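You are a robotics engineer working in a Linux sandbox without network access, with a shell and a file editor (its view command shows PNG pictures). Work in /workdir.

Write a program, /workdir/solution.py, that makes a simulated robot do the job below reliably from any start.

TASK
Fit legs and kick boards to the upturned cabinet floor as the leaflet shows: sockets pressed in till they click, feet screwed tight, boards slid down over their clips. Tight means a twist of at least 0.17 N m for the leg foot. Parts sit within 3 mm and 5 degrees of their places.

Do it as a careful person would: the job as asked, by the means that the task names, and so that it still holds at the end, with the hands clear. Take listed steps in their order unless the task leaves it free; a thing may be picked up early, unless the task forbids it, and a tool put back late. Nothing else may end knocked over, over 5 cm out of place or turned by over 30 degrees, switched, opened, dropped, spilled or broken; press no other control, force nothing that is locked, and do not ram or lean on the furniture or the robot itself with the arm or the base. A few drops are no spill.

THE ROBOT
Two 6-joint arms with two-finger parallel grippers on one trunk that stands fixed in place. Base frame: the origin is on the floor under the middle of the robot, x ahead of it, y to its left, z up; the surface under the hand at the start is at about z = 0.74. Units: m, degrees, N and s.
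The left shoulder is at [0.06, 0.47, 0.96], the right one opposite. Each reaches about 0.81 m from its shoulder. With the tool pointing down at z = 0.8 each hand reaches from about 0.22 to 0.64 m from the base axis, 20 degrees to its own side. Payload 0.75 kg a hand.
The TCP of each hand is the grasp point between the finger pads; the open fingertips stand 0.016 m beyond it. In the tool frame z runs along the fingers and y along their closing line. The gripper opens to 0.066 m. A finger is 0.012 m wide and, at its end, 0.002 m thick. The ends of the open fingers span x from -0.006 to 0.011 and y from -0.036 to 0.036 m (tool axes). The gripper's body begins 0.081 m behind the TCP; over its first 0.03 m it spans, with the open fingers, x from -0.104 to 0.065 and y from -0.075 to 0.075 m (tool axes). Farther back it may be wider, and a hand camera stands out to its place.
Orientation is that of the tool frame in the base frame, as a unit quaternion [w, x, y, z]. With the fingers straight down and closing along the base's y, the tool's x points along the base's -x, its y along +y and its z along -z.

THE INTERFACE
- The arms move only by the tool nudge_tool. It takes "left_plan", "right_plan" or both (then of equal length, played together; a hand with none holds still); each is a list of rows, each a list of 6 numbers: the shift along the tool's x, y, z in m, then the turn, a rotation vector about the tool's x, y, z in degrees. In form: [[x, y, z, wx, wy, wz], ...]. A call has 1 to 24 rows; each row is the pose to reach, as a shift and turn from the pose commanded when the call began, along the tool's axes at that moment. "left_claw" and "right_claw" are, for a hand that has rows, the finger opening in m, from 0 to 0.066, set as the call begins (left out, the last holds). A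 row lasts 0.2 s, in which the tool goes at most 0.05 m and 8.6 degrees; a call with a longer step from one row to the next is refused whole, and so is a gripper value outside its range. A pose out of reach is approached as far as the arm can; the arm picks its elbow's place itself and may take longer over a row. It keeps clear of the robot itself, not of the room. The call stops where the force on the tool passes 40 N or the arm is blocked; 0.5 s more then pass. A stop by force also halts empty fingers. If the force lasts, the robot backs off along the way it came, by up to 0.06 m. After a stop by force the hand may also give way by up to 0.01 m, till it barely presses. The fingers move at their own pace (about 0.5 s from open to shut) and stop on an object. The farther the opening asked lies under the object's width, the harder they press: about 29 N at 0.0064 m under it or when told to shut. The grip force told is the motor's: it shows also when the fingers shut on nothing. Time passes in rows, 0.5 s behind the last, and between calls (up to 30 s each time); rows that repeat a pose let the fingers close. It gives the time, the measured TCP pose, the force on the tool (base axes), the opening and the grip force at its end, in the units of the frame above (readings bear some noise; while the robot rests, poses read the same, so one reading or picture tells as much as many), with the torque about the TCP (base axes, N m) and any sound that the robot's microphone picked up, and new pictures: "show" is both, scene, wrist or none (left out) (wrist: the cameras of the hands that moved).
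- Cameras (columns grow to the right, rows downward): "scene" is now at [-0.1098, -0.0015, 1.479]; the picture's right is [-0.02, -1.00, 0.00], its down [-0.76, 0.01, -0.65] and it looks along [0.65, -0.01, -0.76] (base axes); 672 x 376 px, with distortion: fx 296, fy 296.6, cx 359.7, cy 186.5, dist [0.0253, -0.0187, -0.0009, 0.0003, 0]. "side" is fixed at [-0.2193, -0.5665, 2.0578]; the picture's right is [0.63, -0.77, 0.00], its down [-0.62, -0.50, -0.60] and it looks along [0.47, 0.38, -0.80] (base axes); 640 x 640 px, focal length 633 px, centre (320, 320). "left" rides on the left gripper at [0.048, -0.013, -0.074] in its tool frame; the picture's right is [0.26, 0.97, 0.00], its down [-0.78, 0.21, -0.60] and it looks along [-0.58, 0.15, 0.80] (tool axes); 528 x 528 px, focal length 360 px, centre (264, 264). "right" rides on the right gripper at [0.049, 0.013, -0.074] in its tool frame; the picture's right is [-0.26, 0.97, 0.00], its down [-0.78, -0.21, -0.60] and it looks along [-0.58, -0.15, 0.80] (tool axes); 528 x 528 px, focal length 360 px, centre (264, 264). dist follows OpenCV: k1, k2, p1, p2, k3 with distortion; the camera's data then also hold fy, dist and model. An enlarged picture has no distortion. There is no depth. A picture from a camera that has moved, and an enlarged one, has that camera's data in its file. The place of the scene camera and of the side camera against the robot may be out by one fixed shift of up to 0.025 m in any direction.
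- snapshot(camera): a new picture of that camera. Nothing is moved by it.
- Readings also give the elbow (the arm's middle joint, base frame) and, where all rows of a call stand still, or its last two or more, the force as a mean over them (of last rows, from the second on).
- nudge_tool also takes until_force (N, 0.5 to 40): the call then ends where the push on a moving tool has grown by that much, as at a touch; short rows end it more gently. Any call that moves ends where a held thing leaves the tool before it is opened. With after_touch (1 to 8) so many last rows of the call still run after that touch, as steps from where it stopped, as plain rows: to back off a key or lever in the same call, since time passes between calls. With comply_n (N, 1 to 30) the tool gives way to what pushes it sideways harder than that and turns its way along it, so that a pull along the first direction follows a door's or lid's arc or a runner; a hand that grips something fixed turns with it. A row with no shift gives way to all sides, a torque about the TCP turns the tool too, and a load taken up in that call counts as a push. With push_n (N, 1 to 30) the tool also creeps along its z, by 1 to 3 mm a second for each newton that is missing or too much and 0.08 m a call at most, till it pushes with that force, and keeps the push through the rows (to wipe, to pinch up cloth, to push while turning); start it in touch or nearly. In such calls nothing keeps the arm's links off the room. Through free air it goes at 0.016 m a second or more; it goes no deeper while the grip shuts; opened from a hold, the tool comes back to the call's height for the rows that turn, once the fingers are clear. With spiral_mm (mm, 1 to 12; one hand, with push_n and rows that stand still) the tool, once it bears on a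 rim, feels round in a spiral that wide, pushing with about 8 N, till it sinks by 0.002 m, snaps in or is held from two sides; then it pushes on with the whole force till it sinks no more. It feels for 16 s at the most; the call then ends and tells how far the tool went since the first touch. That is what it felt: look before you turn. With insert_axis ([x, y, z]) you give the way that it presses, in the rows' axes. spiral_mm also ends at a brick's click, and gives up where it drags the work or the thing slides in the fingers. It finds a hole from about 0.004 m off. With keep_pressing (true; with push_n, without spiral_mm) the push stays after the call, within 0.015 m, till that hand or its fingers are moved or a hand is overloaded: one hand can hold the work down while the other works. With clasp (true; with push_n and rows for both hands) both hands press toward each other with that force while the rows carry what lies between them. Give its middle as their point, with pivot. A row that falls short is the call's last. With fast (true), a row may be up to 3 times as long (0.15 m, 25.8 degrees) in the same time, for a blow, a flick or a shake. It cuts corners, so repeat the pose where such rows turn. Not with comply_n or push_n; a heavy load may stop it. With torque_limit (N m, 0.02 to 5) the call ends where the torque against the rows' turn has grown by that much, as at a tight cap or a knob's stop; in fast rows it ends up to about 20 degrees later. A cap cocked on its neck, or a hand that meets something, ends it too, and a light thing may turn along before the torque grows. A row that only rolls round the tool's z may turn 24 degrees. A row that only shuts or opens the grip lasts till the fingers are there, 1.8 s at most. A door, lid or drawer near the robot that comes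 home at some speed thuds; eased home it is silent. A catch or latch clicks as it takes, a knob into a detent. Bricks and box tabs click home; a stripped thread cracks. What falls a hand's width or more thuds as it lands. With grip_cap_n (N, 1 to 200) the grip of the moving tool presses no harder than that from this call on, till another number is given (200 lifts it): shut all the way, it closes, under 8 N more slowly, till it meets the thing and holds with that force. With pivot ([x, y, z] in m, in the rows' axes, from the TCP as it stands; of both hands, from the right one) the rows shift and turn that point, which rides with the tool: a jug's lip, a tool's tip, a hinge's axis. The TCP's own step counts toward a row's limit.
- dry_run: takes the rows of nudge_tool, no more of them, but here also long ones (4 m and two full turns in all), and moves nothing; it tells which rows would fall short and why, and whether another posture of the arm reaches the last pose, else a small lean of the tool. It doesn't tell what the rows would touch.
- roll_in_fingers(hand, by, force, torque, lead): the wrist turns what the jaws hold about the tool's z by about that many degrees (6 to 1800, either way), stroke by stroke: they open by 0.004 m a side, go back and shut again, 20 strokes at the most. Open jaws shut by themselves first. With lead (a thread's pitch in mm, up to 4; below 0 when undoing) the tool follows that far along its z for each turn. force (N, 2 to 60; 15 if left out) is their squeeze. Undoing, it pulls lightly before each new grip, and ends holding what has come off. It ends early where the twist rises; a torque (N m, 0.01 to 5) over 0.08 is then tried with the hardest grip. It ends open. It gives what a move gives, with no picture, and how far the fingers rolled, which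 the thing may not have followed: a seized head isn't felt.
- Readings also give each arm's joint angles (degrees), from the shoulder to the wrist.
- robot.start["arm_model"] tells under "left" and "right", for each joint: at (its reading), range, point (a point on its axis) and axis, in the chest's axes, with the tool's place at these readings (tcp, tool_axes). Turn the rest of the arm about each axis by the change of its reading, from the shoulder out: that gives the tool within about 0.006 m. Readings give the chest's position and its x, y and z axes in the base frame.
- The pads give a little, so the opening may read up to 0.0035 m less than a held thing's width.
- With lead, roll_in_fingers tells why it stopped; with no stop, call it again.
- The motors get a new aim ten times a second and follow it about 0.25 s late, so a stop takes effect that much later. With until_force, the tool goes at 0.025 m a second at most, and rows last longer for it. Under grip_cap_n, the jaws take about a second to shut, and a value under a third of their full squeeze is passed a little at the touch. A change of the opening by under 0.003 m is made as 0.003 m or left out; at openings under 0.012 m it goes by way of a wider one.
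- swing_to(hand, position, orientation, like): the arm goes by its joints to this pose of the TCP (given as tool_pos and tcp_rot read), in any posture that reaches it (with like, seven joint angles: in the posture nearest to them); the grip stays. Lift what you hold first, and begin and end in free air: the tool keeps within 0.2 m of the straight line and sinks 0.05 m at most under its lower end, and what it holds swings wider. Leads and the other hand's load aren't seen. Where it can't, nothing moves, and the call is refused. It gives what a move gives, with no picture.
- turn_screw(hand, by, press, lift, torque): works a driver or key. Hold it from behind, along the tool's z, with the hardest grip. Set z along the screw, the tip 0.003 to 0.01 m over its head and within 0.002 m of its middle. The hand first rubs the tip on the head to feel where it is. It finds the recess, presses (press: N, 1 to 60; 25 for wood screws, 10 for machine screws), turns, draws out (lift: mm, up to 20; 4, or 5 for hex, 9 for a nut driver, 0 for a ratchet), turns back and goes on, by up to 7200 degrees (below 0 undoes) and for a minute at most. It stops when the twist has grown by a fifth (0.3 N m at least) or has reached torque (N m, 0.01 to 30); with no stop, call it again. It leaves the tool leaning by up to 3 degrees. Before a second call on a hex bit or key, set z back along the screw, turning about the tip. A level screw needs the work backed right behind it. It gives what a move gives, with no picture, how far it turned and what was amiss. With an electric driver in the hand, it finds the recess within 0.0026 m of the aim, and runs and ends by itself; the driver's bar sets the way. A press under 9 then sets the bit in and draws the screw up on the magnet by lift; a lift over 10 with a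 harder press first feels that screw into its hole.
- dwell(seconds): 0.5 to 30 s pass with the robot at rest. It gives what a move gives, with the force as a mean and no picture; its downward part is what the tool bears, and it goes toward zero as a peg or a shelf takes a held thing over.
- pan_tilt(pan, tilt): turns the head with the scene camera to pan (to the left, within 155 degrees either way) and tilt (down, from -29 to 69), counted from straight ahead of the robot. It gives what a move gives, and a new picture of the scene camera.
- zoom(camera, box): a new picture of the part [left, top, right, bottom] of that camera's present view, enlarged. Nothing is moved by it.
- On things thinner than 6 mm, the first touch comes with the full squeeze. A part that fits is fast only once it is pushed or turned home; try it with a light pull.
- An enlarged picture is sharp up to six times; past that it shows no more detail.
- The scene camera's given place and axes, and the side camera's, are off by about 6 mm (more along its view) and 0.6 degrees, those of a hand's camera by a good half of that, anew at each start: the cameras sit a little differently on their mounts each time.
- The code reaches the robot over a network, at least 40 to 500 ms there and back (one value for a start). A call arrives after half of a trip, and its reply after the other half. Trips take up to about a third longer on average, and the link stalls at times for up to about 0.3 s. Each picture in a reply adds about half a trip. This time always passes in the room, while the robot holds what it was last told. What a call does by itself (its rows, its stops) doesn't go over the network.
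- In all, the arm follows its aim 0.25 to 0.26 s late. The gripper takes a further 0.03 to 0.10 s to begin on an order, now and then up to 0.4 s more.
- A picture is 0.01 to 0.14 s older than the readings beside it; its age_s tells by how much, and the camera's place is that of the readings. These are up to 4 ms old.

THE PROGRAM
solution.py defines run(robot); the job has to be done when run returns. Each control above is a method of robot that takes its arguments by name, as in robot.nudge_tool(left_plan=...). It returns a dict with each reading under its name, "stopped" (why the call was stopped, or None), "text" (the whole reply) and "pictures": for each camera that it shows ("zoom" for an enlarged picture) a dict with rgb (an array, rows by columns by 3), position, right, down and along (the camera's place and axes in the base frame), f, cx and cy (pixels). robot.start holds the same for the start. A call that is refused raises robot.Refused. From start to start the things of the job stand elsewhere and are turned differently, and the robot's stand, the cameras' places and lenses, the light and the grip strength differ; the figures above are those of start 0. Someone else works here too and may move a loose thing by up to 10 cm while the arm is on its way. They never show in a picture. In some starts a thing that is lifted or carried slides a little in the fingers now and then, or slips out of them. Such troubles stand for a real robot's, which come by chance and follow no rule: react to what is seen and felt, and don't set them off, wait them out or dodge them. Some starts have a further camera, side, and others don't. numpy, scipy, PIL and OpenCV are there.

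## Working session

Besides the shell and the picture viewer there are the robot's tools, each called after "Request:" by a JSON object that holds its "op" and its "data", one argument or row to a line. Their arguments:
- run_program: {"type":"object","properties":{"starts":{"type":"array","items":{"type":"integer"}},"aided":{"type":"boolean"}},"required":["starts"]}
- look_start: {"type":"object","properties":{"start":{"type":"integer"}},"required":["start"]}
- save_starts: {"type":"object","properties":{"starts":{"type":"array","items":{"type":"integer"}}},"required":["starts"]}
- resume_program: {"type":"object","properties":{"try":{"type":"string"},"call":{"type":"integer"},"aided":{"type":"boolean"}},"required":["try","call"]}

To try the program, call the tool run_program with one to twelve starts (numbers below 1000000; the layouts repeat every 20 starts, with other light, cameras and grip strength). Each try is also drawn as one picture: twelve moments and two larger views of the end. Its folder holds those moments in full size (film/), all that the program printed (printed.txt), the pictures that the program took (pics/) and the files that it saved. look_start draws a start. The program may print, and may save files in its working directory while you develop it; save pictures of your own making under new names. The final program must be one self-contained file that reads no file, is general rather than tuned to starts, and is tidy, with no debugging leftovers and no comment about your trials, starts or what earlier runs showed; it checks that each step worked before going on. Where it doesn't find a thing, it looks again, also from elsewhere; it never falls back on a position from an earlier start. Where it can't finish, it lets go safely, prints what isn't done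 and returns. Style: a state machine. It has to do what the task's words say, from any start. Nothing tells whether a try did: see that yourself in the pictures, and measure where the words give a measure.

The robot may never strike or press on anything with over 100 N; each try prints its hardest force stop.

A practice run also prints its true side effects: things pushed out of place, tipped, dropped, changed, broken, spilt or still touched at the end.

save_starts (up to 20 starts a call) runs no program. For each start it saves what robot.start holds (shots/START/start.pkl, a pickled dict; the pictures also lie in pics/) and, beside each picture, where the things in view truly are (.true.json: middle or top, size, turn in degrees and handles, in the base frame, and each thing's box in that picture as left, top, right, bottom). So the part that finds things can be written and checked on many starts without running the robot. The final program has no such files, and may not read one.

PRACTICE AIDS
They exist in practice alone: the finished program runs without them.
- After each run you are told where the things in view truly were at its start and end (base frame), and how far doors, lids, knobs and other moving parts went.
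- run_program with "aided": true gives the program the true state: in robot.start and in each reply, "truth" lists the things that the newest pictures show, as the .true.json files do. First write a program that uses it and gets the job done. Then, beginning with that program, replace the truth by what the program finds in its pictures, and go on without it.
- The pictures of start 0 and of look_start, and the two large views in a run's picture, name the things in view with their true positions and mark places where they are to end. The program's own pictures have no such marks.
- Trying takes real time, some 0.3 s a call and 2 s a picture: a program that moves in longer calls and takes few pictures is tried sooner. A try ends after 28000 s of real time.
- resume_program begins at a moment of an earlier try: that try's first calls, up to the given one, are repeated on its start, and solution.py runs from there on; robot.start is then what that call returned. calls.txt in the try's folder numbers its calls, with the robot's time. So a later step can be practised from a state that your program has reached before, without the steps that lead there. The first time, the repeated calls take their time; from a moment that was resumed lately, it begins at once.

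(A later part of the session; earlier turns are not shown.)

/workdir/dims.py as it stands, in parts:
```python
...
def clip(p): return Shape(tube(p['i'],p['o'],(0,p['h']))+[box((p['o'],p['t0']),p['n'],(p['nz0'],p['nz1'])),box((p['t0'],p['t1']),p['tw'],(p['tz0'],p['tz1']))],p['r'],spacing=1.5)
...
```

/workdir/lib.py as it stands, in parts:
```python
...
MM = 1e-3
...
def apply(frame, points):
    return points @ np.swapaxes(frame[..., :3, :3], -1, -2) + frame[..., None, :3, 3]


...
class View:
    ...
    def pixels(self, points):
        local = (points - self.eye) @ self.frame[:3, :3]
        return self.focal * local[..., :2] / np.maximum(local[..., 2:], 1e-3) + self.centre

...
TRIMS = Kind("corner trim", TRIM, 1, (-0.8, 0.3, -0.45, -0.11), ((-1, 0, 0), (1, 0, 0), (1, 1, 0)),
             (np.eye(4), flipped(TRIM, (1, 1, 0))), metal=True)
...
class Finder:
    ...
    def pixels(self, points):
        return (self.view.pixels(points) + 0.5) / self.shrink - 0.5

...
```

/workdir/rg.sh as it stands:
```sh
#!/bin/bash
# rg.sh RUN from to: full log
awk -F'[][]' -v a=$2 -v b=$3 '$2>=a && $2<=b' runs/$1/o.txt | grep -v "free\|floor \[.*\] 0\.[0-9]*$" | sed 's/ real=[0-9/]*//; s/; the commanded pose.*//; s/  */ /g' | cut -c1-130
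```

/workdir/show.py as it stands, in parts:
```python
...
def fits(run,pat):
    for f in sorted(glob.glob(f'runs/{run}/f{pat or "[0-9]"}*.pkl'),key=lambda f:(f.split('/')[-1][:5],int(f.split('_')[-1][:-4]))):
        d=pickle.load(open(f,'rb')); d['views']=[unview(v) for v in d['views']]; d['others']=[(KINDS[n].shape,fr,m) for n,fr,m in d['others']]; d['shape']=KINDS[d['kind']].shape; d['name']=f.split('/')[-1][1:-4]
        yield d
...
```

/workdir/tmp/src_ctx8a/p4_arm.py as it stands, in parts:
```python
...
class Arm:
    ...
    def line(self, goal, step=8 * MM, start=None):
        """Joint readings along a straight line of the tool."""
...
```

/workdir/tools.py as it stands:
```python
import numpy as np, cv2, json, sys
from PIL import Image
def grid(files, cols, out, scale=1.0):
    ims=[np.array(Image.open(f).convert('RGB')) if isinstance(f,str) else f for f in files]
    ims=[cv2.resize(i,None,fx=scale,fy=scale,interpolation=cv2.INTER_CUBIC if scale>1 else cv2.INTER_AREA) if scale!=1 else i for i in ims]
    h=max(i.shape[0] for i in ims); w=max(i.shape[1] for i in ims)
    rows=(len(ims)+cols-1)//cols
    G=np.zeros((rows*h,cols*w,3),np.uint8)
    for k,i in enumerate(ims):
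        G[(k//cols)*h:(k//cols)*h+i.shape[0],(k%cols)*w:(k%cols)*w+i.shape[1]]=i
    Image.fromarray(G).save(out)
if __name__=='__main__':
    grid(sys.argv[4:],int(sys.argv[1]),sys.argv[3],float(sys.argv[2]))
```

```bash
cd /workdir && cat src/p2* | sed -n 60,169p
```

```text
def box(x, y, z):
    """A box from its spans in millimetres; a single number spans both ways."""
    (x0, x1), (y0, y1), (z0, z1) = (np.sort(span if np.ndim(span) else (-span, span)) * MM for span in (x, y, z))
    return Prism(np.array([[x0, y0], [x1, y0], [x1, y1], [x0, y1]]), z0, z1)


def rod(radius, z, x=0.0, y=0.0, sides=16):
    angles = np.arange(sides) * 2 * np.pi / sides
    radius = radius * 2 / (1 + np.cos(np.pi / sides))
    return Prism((np.c_[np.cos(angles), np.sin(angles)] * radius + [x, y]) * MM, z[0] * MM, z[1] * MM, True)


def tube(inner, outer, z):
    return [box(*spans, z) for sign in (-1, 1)
            for spans in (((sign * inner, sign * outer), outer), (outer, (sign * inner, sign * outer)))]


class Shape(Hulls):
    """A rigid thing made of prisms, with the edges by which it is seen; a ring below its top is a bore's bottom."""

    def __init__(self, prisms, fillet=0.0, rings=(), spacing=2.0):
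        super().__init__([prism.corners() for prism in prisms])
        self.spacing = spacing
        rows = np.concatenate([prism.edges(spacing * MM) for prism in prisms])
        point, one, other = rows[:, :3], rows[:, 3:6], rows[:, 6:9]
        beside, across, beyond = (self.distance(point + 0.05 * MM * unit(way)) < 0
                                  for way in (one - other, other - one, one + other))
        smooth = rows[:, 9] > 0
        convex = ~beyond & (smooth | ~beside & ~across)
        concave = beyond & (beside != across) & ~smooth
        rows[concave & beside, 3:6] *= -1
        rows[concave & across, 6:9] *= -1
        rows = np.c_[rows, convex, convex * ~smooth * fillet * MM, np.zeros(len(rows))][convex | concave]
        for radius, x, y, z in rings:
            angles = np.linspace(0, 2 * np.pi, max(16, round(2 * np.pi * radius / spacing)), endpoint=False)
            spokes = np.c_[np.cos(angles), np.sin(angles), np.zeros(len(angles))]
            rows = np.r_[rows, [np.r_[(radius * spoke + [x, y, z]) * MM, UP, unit(UP + 0.01 * spoke), 0, 0, 0, self.high[2] - z * MM]
                                for spoke in spokes]]
        _, kept = np.unique(rows[:, :3].round(5), axis=0, return_index=True)
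        rows = rows[np.sort(kept)]
        self.points, self.faces = rows[:, :3], rows[:, 3:9].reshape(-1, 2, 3)
        self.smooth, self.convex, self.fillets = rows[:, 9] > 0, rows[:, 10] > 0, rows[:, 11:12]
        self.depths = rows[:, 12]
        self.tangents = unit(np.cross(self.faces[:, 0], self.faces[:, 1]))

    def outline(self, eye):
        """The edge points seen from an eye, with their outward directions and how much each counts."""
        sight = unit(eye - self.points)
        facing = (self.faces @ sight[..., None])[..., 0]
        contour = (facing.prod(1) < 0) & self.convex
        outward = self.faces.sum(1)
        sideways = np.cross(self.tangents, sight)
        trust = np.minimum(1.5 * np.linalg.norm(sideways, axis=1), 1) * np.where(contour, 1.0, 0.5)
        sideways = unit(sideways) * np.sign((sideways * outward).sum(1, keepdims=True))
        seen = contour | ((facing.min(1) > 0.12) & ~self.smooth)
        mouths = self.points + sight * self.depths[:, None] / np.maximum(sight[:, 2:], 1e-3)
        seen &= (self.depths < MM) | ((mouths[:, :2] ** 2).sum(1) < 0.9 * (self.points[:, :2] ** 2).sum(1))
        seen[seen] = ~self.hides(mouths[seen] + 0.1 * MM * outward[seen], eye)
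        points = self.points + self.fillets * (np.where(contour[:, None], sideways, unit(outward)) - outward)
        return np.flatnonzero(seen), points[seen], sideways[seen], trust[seen]


def finger(side, opening):
    """The corners of a finger's blade and of its root, in the tool's frame."""
    sections = np.array([[16, 1, 4, 0, 2.5], [-3, -6, 11, 1, 7], [-30, -18, 19, 3, 19], [-54, -27, 27, 5, 26],
                         [-62, -27, 27, 5, 28], [-82, -24, 24, 4, 33]]) * MM
    corners = np.array([[[x, side * (opening / 2 + y), z] for x in spans[:2] for y in spans[2:]]
                        for z, *spans in sections])
    return [corners[:4].reshape(-1, 3), corners[3:].reshape(-1, 3)]


@functools.cache
def fingers(opening):
    return Hulls(finger(1, opening) + finger(-1, opening))


def hand_body(side):
    return [part.corners() for part in (box(28, 76, (-106, -79)), box((26, 64), (2 * side, -25 * side), (-99, -75)),
                                        box((-118, -40), 27, (-142, -101)), box((-42, 30), 30, (-215, -90)))]


FLOOR_Z = BENCH_Z + 18 * MM
CORNERS = np.array([[-1, 1, 0], [-1, -1, 0], [1, -1, 0], [1, 1, 0]])
LEGS = CORNERS * [65 * MM, 85 * MM, 0]
HOLES = (LEGS[:, None] + CORNERS * 16 * MM).reshape(-1, 3)


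def board(length, rails):
    strips = [box((x + side * inner, x + side * 13.4), y, (0, 90))
              for x in rails for side in (-1, 1) for inner, y in ((10.8, (0, 4.2)), (4.9, (4.2, 6.7)))]
    return Shape([box(length / 2, (-16, 0), (0, 90))] + strips, 0.4, spacing=2.5)


SOCKET = Shape([box(26.7, 26.7, (11, 16))] + tube(15.15, 20.3, (16, 39.9))
               + [rod(3.5, (0, 11), 16 * x, 16 * y, 8) for x, y, _ in CORNERS], 0.8)
POST = Shape([box(14.7, 14.7, (0, 79.9))], 0.75, [(11.4, 0, 0, 79.9), (11.4, 0, 0, 50.1)])
CLIP = Shape(tube(15.4, 18.7, (0, 13.9)) + [box((18.7, 32.1), 4, (3, 11)), box((32.1, 34.6), 9.9, (0, 13.9))], 0.7, spacing=1.5)
FOOT = Shape([rod(10, (0, 26)), rod(23.9, (26, 38))], 0.5, [(18.0, 0, 0, 38)])
LONG_BOARD = board(270, (-70, 100))
SHORT_BOARD = board(215, (-72.5, 57.5))
TRIM = Shape([box((-10.6, 7.6), (-10.6, 7.6), (0, 90))]
             + [box(*spans[::way], (0, 90)) for way in (1, -1)
                for spans in (((-10.6, -8.7), (7.6, 17.2)), ((8.7, 10.6), (7.6, 17.2)))], 0.2)

PANEL = Shape([box((-155, 115), 150, (-18, 0))], 0.5, [(4.1, x / MM, y / MM, 0) for x, y, _ in HOLES], 4.0)
STRIP = Shape([box(150, 26.5, (0, 22))], 0.5, [(11.5, 78 * k, 0, 22) for k in (-1.5, -0.5, 0.5, 1.5)], 4.0)
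RACK = Shape([box(40, 65, (0, 8))] + [box(40, y, (8, 35)) for y in ((-65, -46.5), 29.5, (46.5, 65))], 0.5, spacing=4.0)
CARD = Shape([box((0, 2), 210, (0, 290))], spacing=6.0)
```

```bash
cd /workdir && cat show.py && ls runs/029_start23 | grep "^f11[0-9][0-9]\|^f10[78]" | head -50 | tr '\n' ' '; python3 show.py 029_start23 1079 1080 1083 1086 1112 1152
```

```text
"""show.py RUN call[_k] ... : overlays of the fits made at these calls -> tmp/s.jpg"""
from dv import *
import sys
def unview(d):
    v=View(dict(d,rgb=cv2.imdecode(d['png'],1)),d['frame']); v.d=d
    if 'gap' in d: v.screens=[(Hulls(finger(1,d['gap'])+finger(-1,d['gap'])),d['tool'],2.5*MM)]
    return v
def fits(run,pat):
    for f in sorted(glob.glob(f'runs/{run}/f{pat or "[0-9]"}*.pkl'),key=lambda f:(f.split('/')[-1][:5],int(f.split('_')[-1][:-4]))):
        d=pickle.load(open(f,'rb')); d['views']=[unview(v) for v in d['views']]; d['others']=[(KINDS[n].shape,fr,m) for n,fr,m in d['others']]; d['shape']=KINDS[d['kind']].shape; d['name']=f.split('/')[-1][1:-4]
        yield d
if __name__=='__main__':
    ims=[]
    for c in sys.argv[2:]:
        for d in fits(sys.argv[1],c.zfill(4) if '_' not in c else c.split('_')[0].zfill(4)+'_'+c.split('_')[1]):
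            for v in d['views']:
                I=draw(v,[(d['shape'],d['found'])],1,d['others']); cv2.putText(I,f"{d['name']} {d['who']} {d['share']:.2f}",(4,16),0,.5,(255,255,0),1); ims.append(I)
    grid(ims,min(len(ims),3 if len(ims)<7 else 4),'tmp/s.jpg',1 if len(ims)<7 else .8)
f1071_170.pkl f1077_171.pkl f1079_172.pkl f1080_173.pkl f1082_174.pkl f1083_175.pkl f1086_176.pkl f1088_177.pkl f1100_183.pkl f1103_184.pkl f1104_185.pkl f1106_186.pkl f1107_187.pkl f1112_188.pkl f1114_189.pkl f1116_190.pkl f1118_191.pkl f1120_192.pkl f1122_193.pkl f1124_194.pkl f1126_195.pkl f1128_196.pkl f1130_197.pkl f1132_198.pkl f1134_199.pkl f1136_200.pkl f1138_201.pkl f1140_202.pkl f1142_203.pkl f1145_204.pkl f1146_205.pkl f1148_206.pkl f1149_207.pkl f1152_208.pkl f1154_209.pkl f1156_210.pkl f1158_211.pkl f1160_212.pkl f1162_213.pkl f1164_214.pkl f1166_215.pkl f1168_216.pkl f1170_217.pkl f1172_218.pkl f1174_219.pkl f1176_220.pkl f1178_221.pkl f1180_222.pkl f1182_223.pkl f1187_224.pkl 
```

View /workdir/tmp/s.jpg

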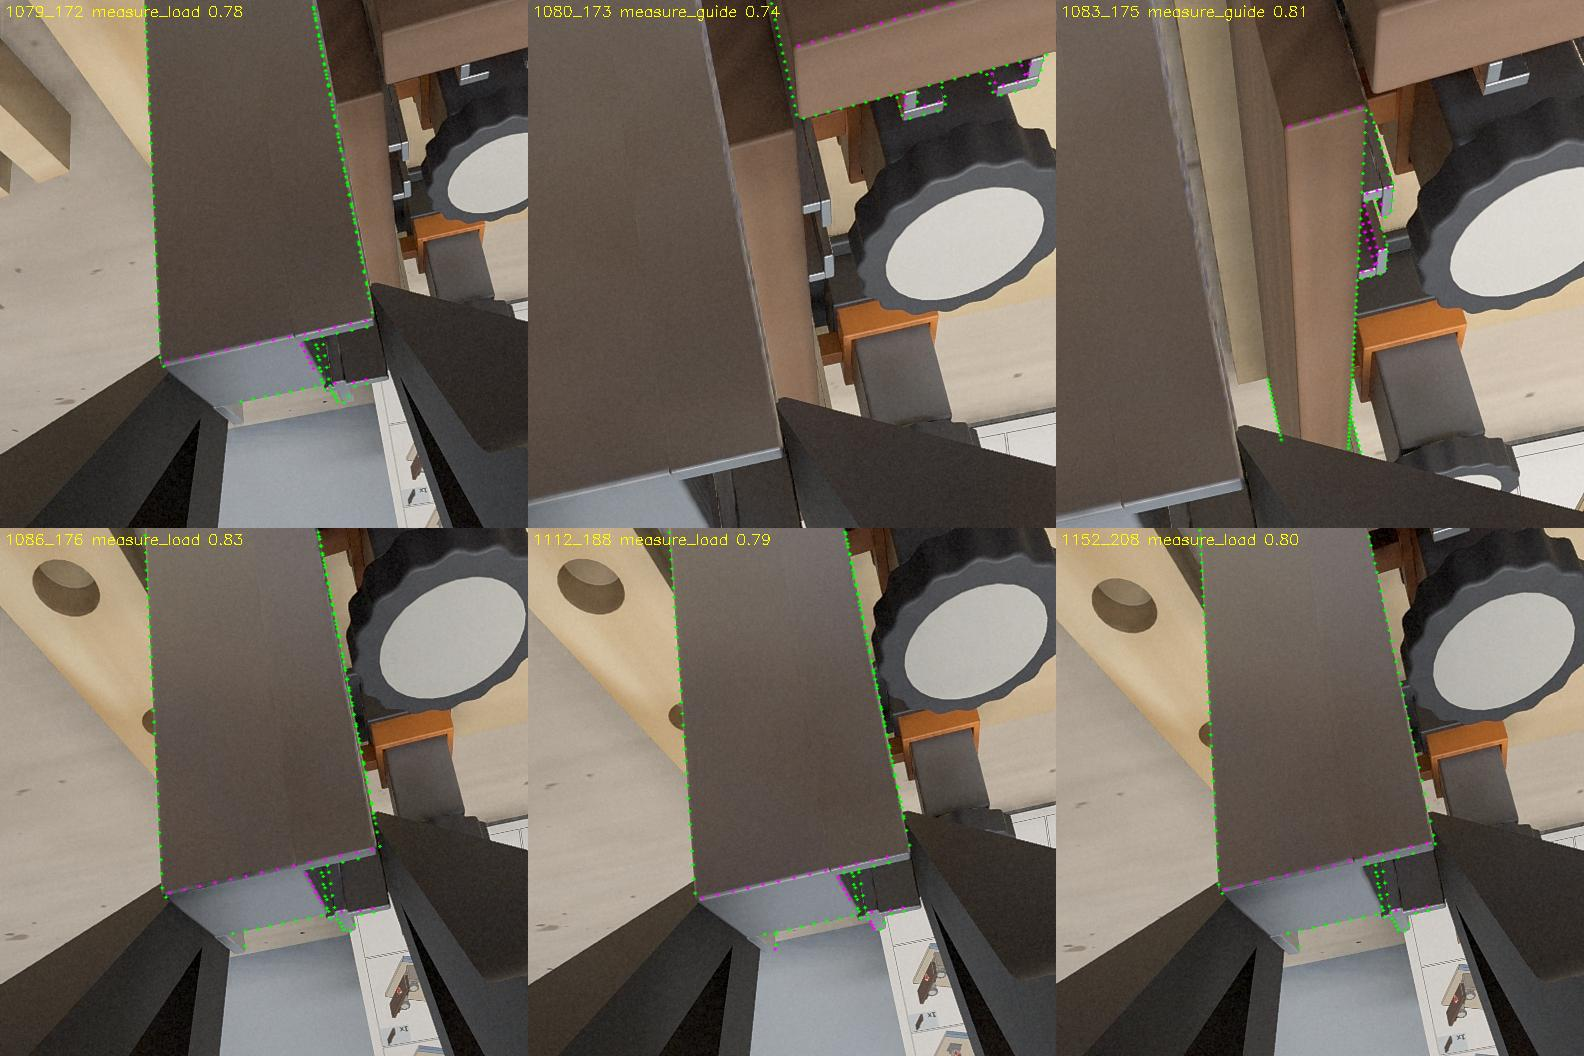

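```bash
cd /workdir && ./rg.sh 029_start23 1206 1520 | grep -v "in hand.*gap" | cut -c1-100 | awk 'NR<75'; ./rg.sh 029_start23 1206 4700 | grep "entry\|window" | awk '{printf "%s", $0; if (NR%2==0) print ""}' | sed 's/\[[0-9]*\] window/ w/' | head -30
```

```text
[1206] board long board [-0.9 -0.5 0. 0.9] True True
[1206] board short board [ 0.1 1.2 0. -0.1] True True
[1206] == corner trim #18 right at [373. 5. 785.] tilt 0 cost 0.0 t=3095 mem=856
[1208] seen [-1.8 -1.4 0. 0. 0. -1.2] 0.68
[1217] guide long board [-0.8 -0.5 -3. ] [ 0. 0. -0.3] 0.86
[1220] guide short board [ 0.3 -0.8 -1.2] [0. 0. 0.3] 0.79
[1220] entry [-0.79 -0.77 -2.09 0.01] tilt 1 [ 27. 20. 87. -3. 71. 111.]
[1220] window [0. 0.] [-0.8, -1.6]
[1221] to 0.0 F0: [-0.8 -0.3 1.8 -0.3 -0. -0.1] [-0. -0. 0.]
[1222] to -5.5 F1: [ 2.7 0.5 0.3 0.3 -0.6 0.1] [-2. -1. 9.]
[1224] to -5.5 F1: [ 1.5 -0.3 0.3 0.2 -0.6 0.2] [-2. 0. 13.]
[1226] to -5.5 F1: [ 0.6 1.2 0.7 0.4 -0.6 0.2] [-1. -1. 10.]
[1228] to -5.5 F1: [ 1. 1.4 0.7 0.4 -0.5 0.2] [-1. 0. 13.]
[1230] to -5.5 F1: [ 0.3 1. 0.7 0.4 -0.5 -0. ] [-0. -0. 13.]
[1232] to -5.5 F1: [-0.7 0.7 0.5 0.4 -0.5 -0. ] [-3. -2. 10.]
[1234] to -5.5 F1: [ 1.2 1.9 0.6 0.6 -0.6 -0.2] [-0. 0. 14.]
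[1236] to -5.5 F1: [ 0.6 1.6 0.4 0.4 -0.6 0.1] [-1. 0. 14.]
[1238] to 10.0 F0: [-2. 0.4 10.6 -0. 0.3 0. ] [ 0. 0. -3.]
[1241] guide long board [ 0.5 -0.2 -1.7] [0. 0. 0.1] 0.86
[1244] guide short board [ 0.7 -1. -1.4] [0. 0. 0.3] 0.80
[1244] entry [ 0.58 -1.04 -1.58 0.19] tilt 1 [ 26. 19. 88. -2. 70. 110.]
[1244] window [0. 0.] [-1.3, -0.6]
[1245] to 0.0 F0: [-2.4 0.9 3. 0.2 0. 0.2] [0. 1. 0.]
[1246] to 0.0 F0: [-1.2 0.3 3.6 0. 0.1 0.2] [ 1. -0. 2.]
[1247] to -5.5 F1: [ 0.4 0.2 -0.3 0.3 -0.4 0.1] [-2. 0. 10.]
[1249] to -5.5 F1: [ 0.9 0.6 -0.2 0.2 -0.3 0.2] [-1. 0. 10.]
[1251] to -5.5 F1: [-0.3 0.4 -0.4 0.2 -0.3 0.1] [-2. -0. 10.]
[1253] to -5.5 F1: [ 2.2 2.1 -0.2 0.4 -0.2 -0.1] [-4. -1. 9.]
[1255] to -5.5 F1: [ 1.1 0.9 -0.1 0.2 -0.7 -0.1] [-2. -1. 11.]
[1257] to -5.5 F1: [ 1.3 -0.4 -0.1 0.2 -0.5 0.2] [-1. -1. 11.]
[1259] to -5.5 F1: [ 2.2 0.2 -0.2 0.4 -0.5 0. ] [ 1. -1. 14.]
[1261] to -5.5 F1: [ 0.2 -0.5 -0.2 0.3 -0.6 0. ] [ 0. -0. 13.]
[1263] to 10.0 F0: [-2. -0.5 10.2 0.1 0.1 0.1] [ 1. -0. -3.]
[1266] guide long board [ 0.7 -0.2 -2.1] [0. 0. 0.2] 0.84
[1269] guide short board [ 0.8 -0.9 -1.9] [0. 0. 0.4] 0.79
[1269] entry [ 0.78 -1.01 -2. 0.29] tilt 2 [ 26. 19. 88. -1. 69. 109.]
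[1269] window [0. 0.] [-1.3, -0.5]
[1270] to 0.0 F0: [-2.6 2.4 3.5 0. -0.3 0.5] [0. 0. 1.]
[1271] to 0.0 F0: [-1.6 -0.1 2.5 -0.1 0.2 0.4] [-0. 1. 1.]
[1272] to 0.0 F0: [-0.3 -0.2 2.7 -0.1 -0.1 0.2] [0. 0. 2.]
[1273] to -5.5 F1: [ 2.2 0.1 0.4 0.3 -0.7 -0. ] [-1. -1. 12.]
[1275] to -5.5 F1: [ 0.6 0.4 0.3 0.3 -0.3 -0.1] [-4. -2. 11.]
[1277] to -5.5 F1: [ 2.1 0.3 0.2 0.2 -0.7 0. ] [-0. -1. 12.]
[1279] to -5.5 F1: [ 0.9 0.7 0.3 0.2 -0.3 -0.2] [-4. -3. 11.]
[1281] to -5.5 F1: [ 1.2 0.6 0.2 0.2 -0.6 -0.1] [-0. -0. 12.]
[1283] to -5.5 F1: [ 0.2 0.8 0.3 0.2 -0.5 0. ] [-1. -0. 12.]
[1285] to -5.5 F1: [ 1.3 1.1 0.6 0.2 -0.5 0. ] [-0. 0. 14.]
[1287] to -5.5 F1: [-1.4 0.3 0.3 0.2 -0.5 0.3] [-1. -2. 12.]
[1289] to 10.0 F0: [-1.7 0.8 11.4 0. 0.1 0.4] [-0. 0. -2.]
[1289] >>> Setback: the corner trim would not go in.
[1290] set down at [ 378. -248. 740.]
[1294] to 0.0 F0: [-0.1 -1.6 0.1 -0. -0. -0.1] [1. 0. 2.]
[1295] to -2.5 F0: [-0.2 -0.6 -1.8 -0.1 0.1 -0.1] [-0. 0. 7.]
[1301] board long board [-1. -0.3 0. 1.3] True True
[1301] board short board [ 0.1 1.2 0. -0.1] True True
[1301] == inspect t=3324 mem=856
[1303] gauge corner trim nan 0.22
[1305] gauge long board -1.5 0.91
[1307] gauge short board -1.4 0.88
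[1311] board long board [-1. -0.3 0. 1.3] True True
[1311] board short board [ 0.2 1.2 0. -0.1] True True
[1311] == corner trim #18 right at [ 373. -247. 785.] tilt 15 cost 0.3 t=3345 mem=856
[1314] seen [-1. -0.7 0. 0. 0. -0.3] 0.63
[1323] guide long board [-0.1 -0.3 0.1] [ 0. 0. -0.2] 0.83
[1326] guide short board [ 0.5 -0.9 0.1] [0. 0. 0.2] 0.66
[1326] entry [-0.09 -0.94 0.1 0.04] tilt 15 [ 29. 12. 100. -11. 52. 26.]
[1326] window [0. 0.] [-1.2, -1.1]
[1327] to 0.0 F0: [ 1. -1.1 2.8 -0. 0.2 -0. ] [1. 1. 0.]
[1328] to -5.5 F1: [ 4.1 -0.2 -1.7 0.2 -1.1 -0.2] [-0. 0. 11.]
[1330] to -5.5 F1: [ 2.8 -1. -2. 0.1 -1. 0.1] [-0. 0. 10.]
[1332] to -5.6 F3: [ 2.8 -0.9 -1.8 0.2 -0.6 -0.2] [-1. -0. 12.]
[1334] to -5.5 F1: [-0.5 3.1 -1.6 0.2 -0.7 0.6] [-2. 0. 9.]
[1336] to -5.5 F1: [ 3.5 1.2 -1.6 0.4 -1.1 0.2] [-1. -0. 10.]
[1338] to -5.5 F1: [ 3.1 -2.4 -1.5 -0.1 -1.1 -0. ] [ 1. -0. 10.]
[1220] entry [-0.79 -0.77 -2.09 0.01] tilt 1 [ 27. 20. 87. -3. 71. 111.] w [0. 0.] [-0.8, -1.6]
[1244] entry [ 0.58 -1.04 -1.58 0.19] tilt 1 [ 26. 19. 88. -2. 70. 110.] w [0. 0.] [-1.3, -0.6]
[1269] entry [ 0.78 -1.01 -2. 0.29] tilt 2 [ 26. 19. 88. -1. 69. 109.] w [0. 0.] [-1.3, -0.5]
[1326] entry [-0.09 -0.94 0.1 0.04] tilt 15 [ 29. 12. 100. -11. 52. 26.] w [0. 0.] [-1.2, -1.1]
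[1352] entry [-1.14 -1.11 1.38 0.03] tilt 26 [ 32. 7. 109. -22. 40. 36.] w [0. 0.] [-1.0, -1.8]
[1394] entry [-1.05 -0.59 1.35 -0.16] tilt 35 [ 35. 4. 116. -37. 32. 52.] w [0. 0.] [-0.7, -2.5]
[1467] entry [-0.29 -0.84 -0.18 0.07] tilt 15 [ 29. 12. 99. -11. 53. 25.] w [0. 0.] [-0.8, -1.6]
[1491] entry [-1.36 -0.62 1.15 0.02] tilt 24 [ 31. 8. 107. -19. 42. 34.] w [0. 0.] [-0.5, -2.3]
[1532] entry [-1.14 -0.73 1.45 0. ] tilt 30 [ 33. 6. 112. -27. 36. 42.] w [0. 0.] [-0.9, -1.9]
[1603] entry [-0.2 -0.97 0.17 0.02] tilt 15 [ 29. 12. 99. -11. 52. 27.] w [0. 0.] [-1.1, -0.8]
[1628] entry [-1.4 -1. 1.23 -0.01] tilt 24 [ 31. 8. 107. -20. 42. 34.] w [0. 0.] [-0.9, -2.4]
[1668] entry [-1.54 -0.79 1.52 -0.16] tilt 31 [ 33. 5. 112. -29. 35. 43.] w [0. 0.] [-0.6, -2.1]
[1740] entry [-0.01 -0.63 -0.55 -0.09] tilt 15 [ 29. 12. 99. -11. 53. 26.] w [0. 0.] [-0.9, -1.2]
[1765] entry [-1.17 -0.75 1.27 0.08] tilt 23 [ 31. 8. 106. -19. 43. 33.] w [0. 0.] [-0.5, -1.7]
[1806] entry [-1.03 -1.07 1.5 0.09] tilt 27 [ 32. 7. 109. -22. 40. 36.] w [0. 0.] [-1.1, -1.8]
[1880] entry [ 0.04 -0.68 -0.46 0.02] tilt 15 [ 29. 12. 99. -11. 52. 26.] w [0. 0.] [-1.1, -1.1]
[1905] entry [-1.26 -0.89 1.48 0.01] tilt 26 [ 32. 7. 109. -22. 39. 36.] w [0. 0.] [-0.9, -1.4]
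[1946] entry [-1.26 -0.75 1.34 -0.21] tilt 31 [ 33. 6. 112. -29. 35. 43.] w [0. 0.] [-1.1, -1.8]
[2017] entry [ 0.1 -0.01 -1.13 -0.07] tilt 11 [28. 15. 94. -8. 59. 23.] w [0. 0.] [-0.3, -1.2]
[2041] entry [-1.24 -0.82 1.18 0.06] tilt 25 [ 32. 8. 107. -20. 42. 34.] w [0. 0.] [-0.7, -1.7]
[2082] entry [-1.41 -0.49 1.57 -0.07] tilt 31 [ 33. 6. 112. -29. 36. 43.] w [0. 0.] [-0.5, -2.3]
[2154] entry [-0.12 -0.34 -0.96 -0.06] tilt 10 [28. 15. 94. -8. 59. 22.] w [0. 0.] [-0.7, -1.3]
[2178] entry [-1.41 -1.01 0.86 0.16] tilt 22 [ 31. 9. 105. -18. 45. 31.] w [0. 0.] [-1.1, -2.4]
[2216] entry [-1.06 -0.5 1.19 -0.03] tilt 30 [ 33. 6. 111. -28. 36. 42.] w [0. 0.] [-0.6, -2.0]
[2288] entry [ 0.41 -0. -1.38 -0.07] tilt 10 [28. 15. 94. -8. 59. 23.] w [0. 0.] [-0.3, -1.0]
[2313] entry [-1.1 -0.86 0.71 0.11] tilt 24 [ 31. 8. 106. -19. 42. 32.] w [0. 0.] [-0.6, -2.2]
[2341] entry [-1.04 -1.11 0.95 0.09] tilt 30 [ 33. 6. 111. -28. 36. 41.] w [0. 0.] [-0.9, -2.2]
[2410] entry [ 0.2 -0. -1.28 -0.07] tilt 11 [28. 15. 93. -8. 59. 23.] w [0. 0.] [-0.6, -1.2]
[2434] entry [ 0.08 -1.45 0.88 0.29] tilt 21 [ 30. 10. 103. -16. 46. 30.] w [-0.1 0. ] [-1.4, 0.1]
[2474] entry [-1.11 -0.68 1.5 0.02] tilt 26 [ 32. 8. 107. -21. 42. 35.] w [0. 0.] [-0.5, -2.1]
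```

```bash
cd /workdir && cat dv.py && cat src/p3* | sed -n 1,255p
```

```text
from lib import *
import pickle
from tools import grid
np.set_printoptions(precision=2, suppress=True, linewidth=170)
def load(run):
    D=pickle.load(open(f'/workdir/runs/{run}/views.pkl','rb')); out=[]
    for d in D['views']:
        v=View(d,d['frame']); v.d=d; v.tag=d['tag']; out.append(v)
    return out,D['cal']
def fingers(v,m=1.0*MM):
    if 'gap' in v.d and v.tag!='hand': v.screens=[(Hulls(finger(1,v.d['gap'])+finger(-1,v.d['gap'])),v.d['tool'],m)]
def draw(v,items,k=1,others=()):
    I=cv2.resize(np.clip((v.rgb/255.)**.7*255,0,255).astype(np.uint8),None,fx=k,fy=k,interpolation=cv2.INTER_CUBIC)
    for shape,frame in items:
        i,p,s,c=shape.outline(apply(inverse(frame),v.eye[None])[0]); w=apply(frame,p); ok=v.clear(w,others)
        for q,cc in zip(v.pixels(w[ok]),c[ok]): cv2.circle(I,tuple((((q+.5)*k-.5)*16).astype(int)),16,(0,255,0) if cc>.5 else (255,0,255),-1,cv2.LINE_AA,4)
    return I
KIND={'leg socket':(SOCKET,0),'leg post':(POST,0),'kick board clip':(CLIP,270),'leg foot':(FOOT,0),'corner trim':(TRIM,90),'long kick board':(LONG_BOARD,0),'short kick board':(SHORT_BOARD,0)}
def true_pose(t):
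    S,k=KIND[t['name']]; return S,level_pose(*t['centre'],(t['yaw']+k)*DEG)@pose(-S.middle)
import glob, json
def L(s): return load(glob.glob(f'/workdir/runs/01[67]_start{s}')[0].split('/')[-1])
def truth(s):
    th={}
    for f in glob.glob(f'/workdir/shots/{s}/pics/*.true.json'):
        for t in json.load(open(f))['things']: th[(t['name'],tuple(t['centre']))]=t
    return list(th.values())
# ---------------------------------------------------------------- pictures

def camera_pose(picture):
    return pose(picture["position"], Rotation.from_matrix(
        np.array([picture["right"], picture["down"], picture["along"]]).T).as_matrix())


class View:
    """A picture without distortion, and the true pose of its camera."""

    def __init__(self, picture, frame):
        self.rgb, self.frame, self.focal = picture["rgb"], frame, picture["f"]
        self.centre = np.array([picture["cx"], picture["cy"]]) - 0.5
        self.size = np.array(self.rgb.shape[1::-1])
        self.screens, self.grains = [], {}

    def shades(self):
        return np.log(cv2.GaussianBlur(self.rgb.astype(np.float32), (0, 0), 0.7) + 14)

    def grain(self, shrink):
        """The doubled direction of the edges in a shrunk picture, weighted by their clearness."""
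        if shrink not in self.grains:
            small = cv2.resize(self.shades, None, fx=1 / shrink, fy=1 / shrink, interpolation=cv2.INTER_AREA)
            dx, dy = (cv2.Scharr(small, -1, *way) / 32 for way in ((1, 0), (0, 1)))
            xx, xy, yy = (dx * dx).sum(2), (dx * dy).sum(2), (dy * dy).sum(2)
            self.grains[shrink] = cv2.GaussianBlur(np.dstack([xx - yy, 2 * xy]) / (xx + yy + 0.1 ** 2)[..., None], (0, 0), 0.7)
        return self.grains[shrink]

    def sample(self, image, pixels):
        flat = pixels.reshape(-1, pixels.shape[-2], 2).astype(np.float32)
        values = cv2.remap(image, flat, None, cv2.INTER_LINEAR, borderMode=cv2.BORDER_REPLICATE)
        return values.reshape(pixels.shape[:-1] + (-1,))

    def clear(self, points, others=()):
        """Which points are in the picture, and hidden neither by the hand nor by other things."""
        seen = self.shows(self.pixels(points))
        for hulls, frame, margin in [*self.screens, *others]:
            back = inverse(frame)
            seen[seen] = ~hulls.hides(apply(back, points[seen]), apply(back, self.eye[None])[0], margin)
        return seen

    @property
    def eye(self):
        return self.frame[:3, 3]

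    def pixels(self, points):
        local = (points - self.eye) @ self.frame[:3, :3]
        return self.focal * local[..., :2] / np.maximum(local[..., 2:], 1e-3) + self.centre

    def shows(self, pixels, margin=2):
        return ((pixels > margin) & (pixels < self.size - 1 - margin)).all(-1)

    def rays(self, pixels):
        flat = (pixels - self.centre) / self.focal
        return np.concatenate([flat, np.ones_like(flat[..., :1])], -1) @ self.frame[:3, :3].T

    @property
    def matrix(self):
        """Takes a ray in the base's axes to its pixel."""
        return np.array([[self.focal, 0, self.centre[0]], [0, self.focal, self.centre[1]], [0, 0, 1]]) @ self.frame[:3, :3].T

    def box(self, points, margin):
        """The part of the picture to enlarge so as to take in these points."""
        pixels = np.clip(self.pixels(points), 0, self.size)
        spans = np.ptp(pixels, axis=0) + 2 * margin * self.focal / np.linalg.norm(np.mean(points, 0) - self.eye)
        half = np.clip((spans / self.size).max(), 1 / 6, 1) * self.size / 2
        middle = np.clip((pixels.min(0) + pixels.max(0)) / 2, half, self.size - half)
        return np.r_[middle - half, middle + half].round().astype(int).tolist()

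    def on_level(self, pixels, height):
        rays = self.rays(pixels)
        return self.eye + rays * (height - self.eye[2]) / rays[..., 2:]


def dark_spots(view):
    """Centres of small dark spots on light wood."""
    grey = cv2.GaussianBlur(view.rgb[..., 0].astype(np.float32), (0, 0), 0.6)
    ground = cv2.morphologyEx(grey, cv2.MORPH_CLOSE, np.ones((25, 25), np.uint8))
    count, labels, stats, _ = cv2.connectedComponentsWithStats((grey < 0.68 * ground).astype(np.uint8))
    spots = []
    for label in range(1, count):
        x, y, w, h, area = stats[label]
        if not (8 <= area <= 500 and area > 0.55 * w * h
                and view.shows(np.array([[x, y], [x + w, y + h]]), 4).all()):
            continue
        window = np.s_[y - 4:y + h + 4, x - 4:x + w + 4]
        spot = (labels[window] == label).astype(np.uint8)
        near = cv2.dilate(spot, np.ones((5, 5), np.uint8)) > 0
        ring = (cv2.dilate(spot, np.ones((9, 9), np.uint8)) > 0) & ~near
        level = np.median(grey[window][ring])
        weights = np.clip((0.95 * level - grey[window]) / (0.45 * level), 0, 1) * near
        if grey[window][ring].min() > 0.85 * level and weights.sum() > 3:
            spots.append((np.mgrid[window] * weights).sum((1, 2))[::-1] / weights.sum())
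    return np.reshape(spots, (-1, 2))


def find_holes(view, least=11):
    """The camera's pose in the floor's frame, from the floor's sixteen holes; else None."""
    spots = dark_spots(view)
    if len(spots) < least:
        return None
    seen = view.on_level(spots, FLOOR_Z)[:, :2]
    pattern = HOLES[:, :2] @ axis_turn(2, np.arange(-21, 22, 3) * DEG)[:, :2, :2]
    guesses = (pattern[:, None] - pattern[:, :, None])[:, :, None] + seen[:, None]
    guesses = guesses.reshape(-1, len(HOLES), 2)
    misses = np.linalg.norm(guesses[:, :, None] - seen, axis=-1).min(2)
    for guess in guesses[np.argsort(np.minimum(misses, 14 * MM).sum(1))[:12]]:
        for limit in (13 * MM, 8 * MM, 5 * MM):
            distances = np.linalg.norm(guess[:, None] - seen, axis=-1)
            nearest, hit = distances.argmin(1), distances.min(1) < limit
            plane = np.c_[HOLES[:, :2], np.ones(len(HOLES))]
            guess = plane @ np.linalg.lstsq(plane[hit], seen[nearest[hit]])[0]
        if len(set(nearest[hit])) < least:
            continue
        flat = (spots[nearest[hit]] - view.centre) / view.focal
        _, spin, place = cv2.solvePnP(HOLES[hit], flat, np.eye(3), None, flags=cv2.SOLVEPNP_IPPE)
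        spin, place = cv2.solvePnPRefineLM(HOLES[hit], flat, np.eye(3), None, spin, place)
        floor = step_pose(np.r_[place.ravel(), spin.ravel()])
        local = apply(floor, HOLES[hit])
        if abs(local[:, :2] / local[:, 2:] - flat).max() * view.focal < 0.6:
            return inverse(floor)
    return None


class Trace:
    """A shape's edges in one view, each with the steps of colour that lie across it."""

    def __init__(self, view, shape, frame, reach, others=()):
        index, points, sideways, trust = shape.outline(apply(inverse(frame), view.eye[None])[0])
        seen = view.clear(apply(frame, points), others)
        self.view, self.index, self.points, self.trust = view, index[seen], points[seen], trust[seen]
        self.sight = seen.sum() / max(1, len(seen))
        if not seen.any():
            return
        world = apply(frame, self.points)
        self.pixels = view.pixels(world)
        ways = unit(view.pixels(world + MM * shape.tangents[self.index] @ frame[:3, :3].T) - self.pixels)
        self.normals = ways[:, ::-1] * [1, -1]
        across = ((view.pixels(world + MM * sideways[seen] @ frame[:3, :3].T) - self.pixels) * self.normals).sum(1)
        self.normals *= np.where(across < 0, -1, 1)[:, None]
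        self.scale = view.focal / np.median((world - view.eye) @ view.frame[:3, 2])
        steps = np.arange(-round(reach * self.scale) - 3, round(reach * self.scale) + 4)
        line = self.pixels[:, None] + steps[:, None] * self.normals[:, None]
        spread = max(1.0, 0.5 * MM * self.scale)
        profile = np.mean([view.sample(view.shades, line + k * spread * ways[:, None]) for k in (-1, 0, 1)], 0)
        slope = np.linalg.norm(profile[:, 2:] - profile[:, :-2], axis=-1) / 2
        before, here, after = slope[:, :-2], slope[:, 1:-1], slope[:, 2:]
        self.places = steps[2:-2] + np.clip((after - before) / np.maximum(4 * here - 2 * (before + after), 1e-6), -1, 1)
        self.strengths = (here > before) * (here >= after) * here ** 2 / (here ** 2 + 0.06 ** 2)

    def misses(self, frame):
        return ((self.view.pixels(apply(frame, self.points)) - self.pixels) * self.normals).sum(1)

    def pull(self, frame, blur):
        """For each edge point, the way in metres to the likeliest step, and its weight."""
        gaps = self.places - self.misses(frame)[:, None]
        likely = self.strengths * np.exp(-0.5 * (gaps / max(blur * self.scale, 0.7)) ** 2)
        best = np.arange(len(gaps)), likely.argmax(1)
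        return gaps[best] / self.scale, likely[best]


def edge_scores(view, shape, frame, shifts, coarse=MM, others=(), most=160):
    """How well the picture's edges suit a shape moved by each of these shifts."""
    index, points, _, trust = shape.outline(apply(inverse(frame), view.eye[None])[0])
    points = apply(frame, points)
    chosen = np.flatnonzero(view.clear(points, others))
    chosen = chosen[::len(chosen) // most + 1]
    if len(chosen) < 10:
        return np.zeros(len(shifts))
    points, trust = points[chosen], trust[chosen]
    ways = unit(view.pixels(points + MM * shape.tangents[index[chosen]] @ frame[:3, :3].T) - view.pixels(points))
    wanted = -np.c_[ways[:, 0] ** 2 - ways[:, 1] ** 2, 2 * ways.prod(1)] * trust[:, None] / trust.sum()
    shrink = max(1, round(coarse * view.focal / np.linalg.norm(points.mean(0) - view.eye)))
    local, moves = ((points - view.eye) @ view.frame[:3, :3]).astype(np.float32), shifts @ view.frame[:3, :3]
    local = local + moves.astype(np.float32)[:, None]
    pixels = local[..., :2] / local[..., 2:] * np.float32(view.focal / shrink) + np.float32((view.centre + 0.5) / shrink - 0.5)
    return view.sample(view.grain(shrink), pixels).reshape(len(shifts), -1) @ wanted.ravel()


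def disc(radius, step):
    """Level shifts on a grid within a radius."""
    ticks = np.arange(-(radius // step), radius // step + 1) * step
    shifts = np.array([[x, y, 0] for x in ticks for y in ticks])
    return shifts[np.linalg.norm(shifts, axis=1) <= radius]


def spun(frame, centre, spin):
    """A pose turned about a point by a turn given in the base's axes."""
    return pose(centre) @ spin @ pose(-centre) @ frame


def likely_poses(shape, view, frames, shifts, others=(), step=1.2 * MM):
    """Distinct poses from among these, each moved by each shift, the best suited and least moved first."""
    scores = np.array([edge_scores(view, shape, frame, shifts, step, others) for frame in frames])
    scores *= 1 - 0.05 * np.linalg.norm(shifts, axis=1) / abs(shifts).max()
    corners = apply(np.array(frames), shape.corners[::1 + len(shape.corners) // 8])
    while scores.max() > -np.inf:
        which, where = np.unravel_index(scores.argmax(), scores.shape)
        yield pose(shifts[where]) @ frames[which]
        moves = (corners - corners[which])[:, None] + (shifts - shifts[where])[:, None]
        scores[(moves ** 2).sum(-1).max(-1) < (3 * step) ** 2] = -np.inf


def turned(shape, frame, angles, axis=UP):
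    """A pose turned about the shape's middle by each of these angles in degrees."""
    centre = apply(frame, shape.middle[None])[0]
    return [spun(frame, centre, step_pose(np.r_[0, 0, 0, axis * angle * DEG])) for angle in angles]


def search_shape(shape, frame, view, radius, angles=(0,), others=(), step=1.2 * MM):
    """The best suited pose among level shifts and turns of a first guess."""
    return next(likely_poses(shape, view, turned(shape, frame, angles), disc(radius, step), others, step))


LEVEL = (0, 1, 5)
UPRIGHT = (0, 1, 2, 5)
FREE = (0, 1, 2, 3, 4, 5)


def fit_shape(shape, frame, view, free=LEVEL, blurs=(1.5, 0.8, 0.5, 0.3), others=(), slack=(5 * MM, 6 * DEG)):
    """Move a shape onto its edges in a view; give its pose and the share of edges found."""
    basis = np.eye(6)[list(free)]
    middle = pose(apply(frame, shape.middle[None])[0])
    stiffness = np.diag((0.3 * MM / (basis @ np.repeat(slack, 3))) ** 2)
    values, start, share = np.zeros(len(basis)), inverse(middle) @ frame, 0.0

    def moved(values):
        return middle @ step_pose(values @ basis) @ start

    for blur in np.array(blurs) * MM:
        trace = Trace(view, shape, moved(values), 2.5 * blur, others)
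        if len(trace.index) < 6:
            return frame, 0.0
        rates = np.array([trace.misses(moved(values + 1e-5 * step)) for step in np.eye(len(basis))]).T / (1e-5 * trace.scale)
        for _ in range(4):
            gaps, weights = trace.pull(moved(values), blur)
            weighted = rates.T * weights * trace.trust
            values = values + np.linalg.solve(weighted @ rates + stiffness, weighted @ gaps - stiffness @ values)
        share = np.average(weights, weights=trace.trust)
    return moved(values), share


def locate(shape, view, frames, shifts, free, others=(), tries=3, **options):
    """Fit a shape from its likeliest poses; give the best pose and its share of edges."""
    guesses = itertools.islice(likely_poses(shape, view, frames, shifts, others), tries)
    return max((fit_shape(shape, guess, view, free, others=others, **options) for guess in guesses), key=lambda fit: fit[1])


def fit_leaning(shape, frame, view, others=()):
    """Fit a shape that may lean, with its lowest corner kept at its height."""
    free = fit_shape(shape, frame, view, FREE, (2, 1.5, 1, 0.5), others)[0]
    drop = apply(frame, shape.corners)[:, 2].min() - apply(free, shape.corners)[:, 2].min()
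    ray = free[:3, 3] - view.eye
    return fit_shape(shape, pose(ray * drop / ray[2]) @ free, view, others=others)
```

```bash
cd /workdir && ls runs/029_start23 | grep "^f12[012]" | tr '\n' ' '; python3 show.py 029_start23 1208 1216 1217 1220 1223 1314
```

```text
f1200_226.pkl f1202_227.pkl f1208_228.pkl f1213_229.pkl f1216_230.pkl f1217_231.pkl f1219_232.pkl f1220_233.pkl f1223_234.pkl f1225_235.pkl f1227_236.pkl f1229_237.pkl 
```

View /workdir/tmp/s.jpg

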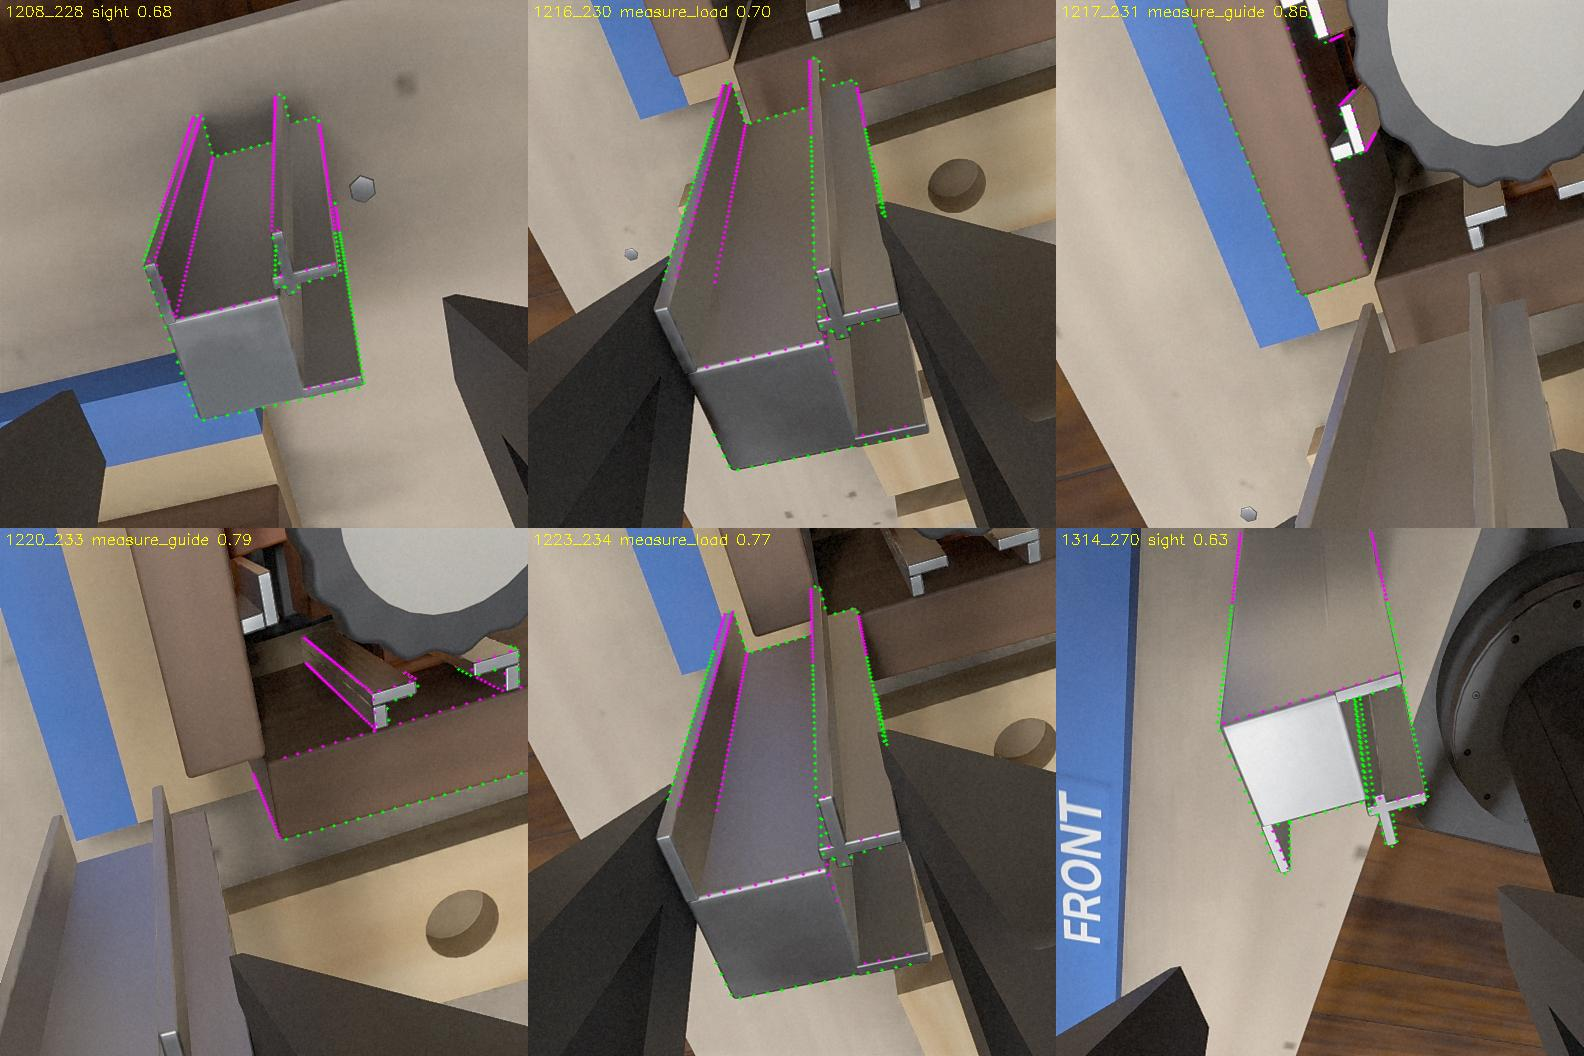

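```bash
cd /workdir && cat > tmp/rect.py <<'EOF'
import sys; sys.path.insert(0,'/workdir')
from show import *
def rect(v,frame,z,lo,hi,k=24):
    xs=np.arange(lo[0],hi[0],1/k); ys=np.arange(hi[1],lo[1],-1/k)
    P=np.stack(np.meshgrid(xs,ys,[z]),-1)[:,:,0]*MM
    px=v.pixels(apply(frame,P.reshape(-1,3))).reshape(len(ys),len(xs),2).astype(np.float32)
    I=cv2.remap(v.rgb,px,None,cv2.INTER_CUBIC); I=np.clip((I/255.)**.7*255,0,255).astype(np.uint8)
    return I,lambda x,y:(int(round((x-lo[0])*k)),int(round((hi[1]-y)*k)))
if __name__=='__main__':
    ims=[]
    for c in ('1216','1223','1314','1208','1322','1329'):
        for d in fits('029_start23',c):
            f=d['found']
            if f[2,2]<0: f=f@TRIMS.twins[1]
            I,p=rect(d['views'][0],f,90,(2,2),(14,14),42)
            for t in (7.6,8.7,10.6):
                for a,b in ((2,3.5),(12.5,14),(5,5.5)):
                    cv2.line(I,p(t,a),p(t,b),(255,0,0),1); cv2.line(I,p(a,t),p(b,t),(255,0,0),1)
            ims.append(I)
    grid(ims,3,'tmp/s.jpg',1)
EOF
python3 tmp/rect.py
```

```text
(no output)
```

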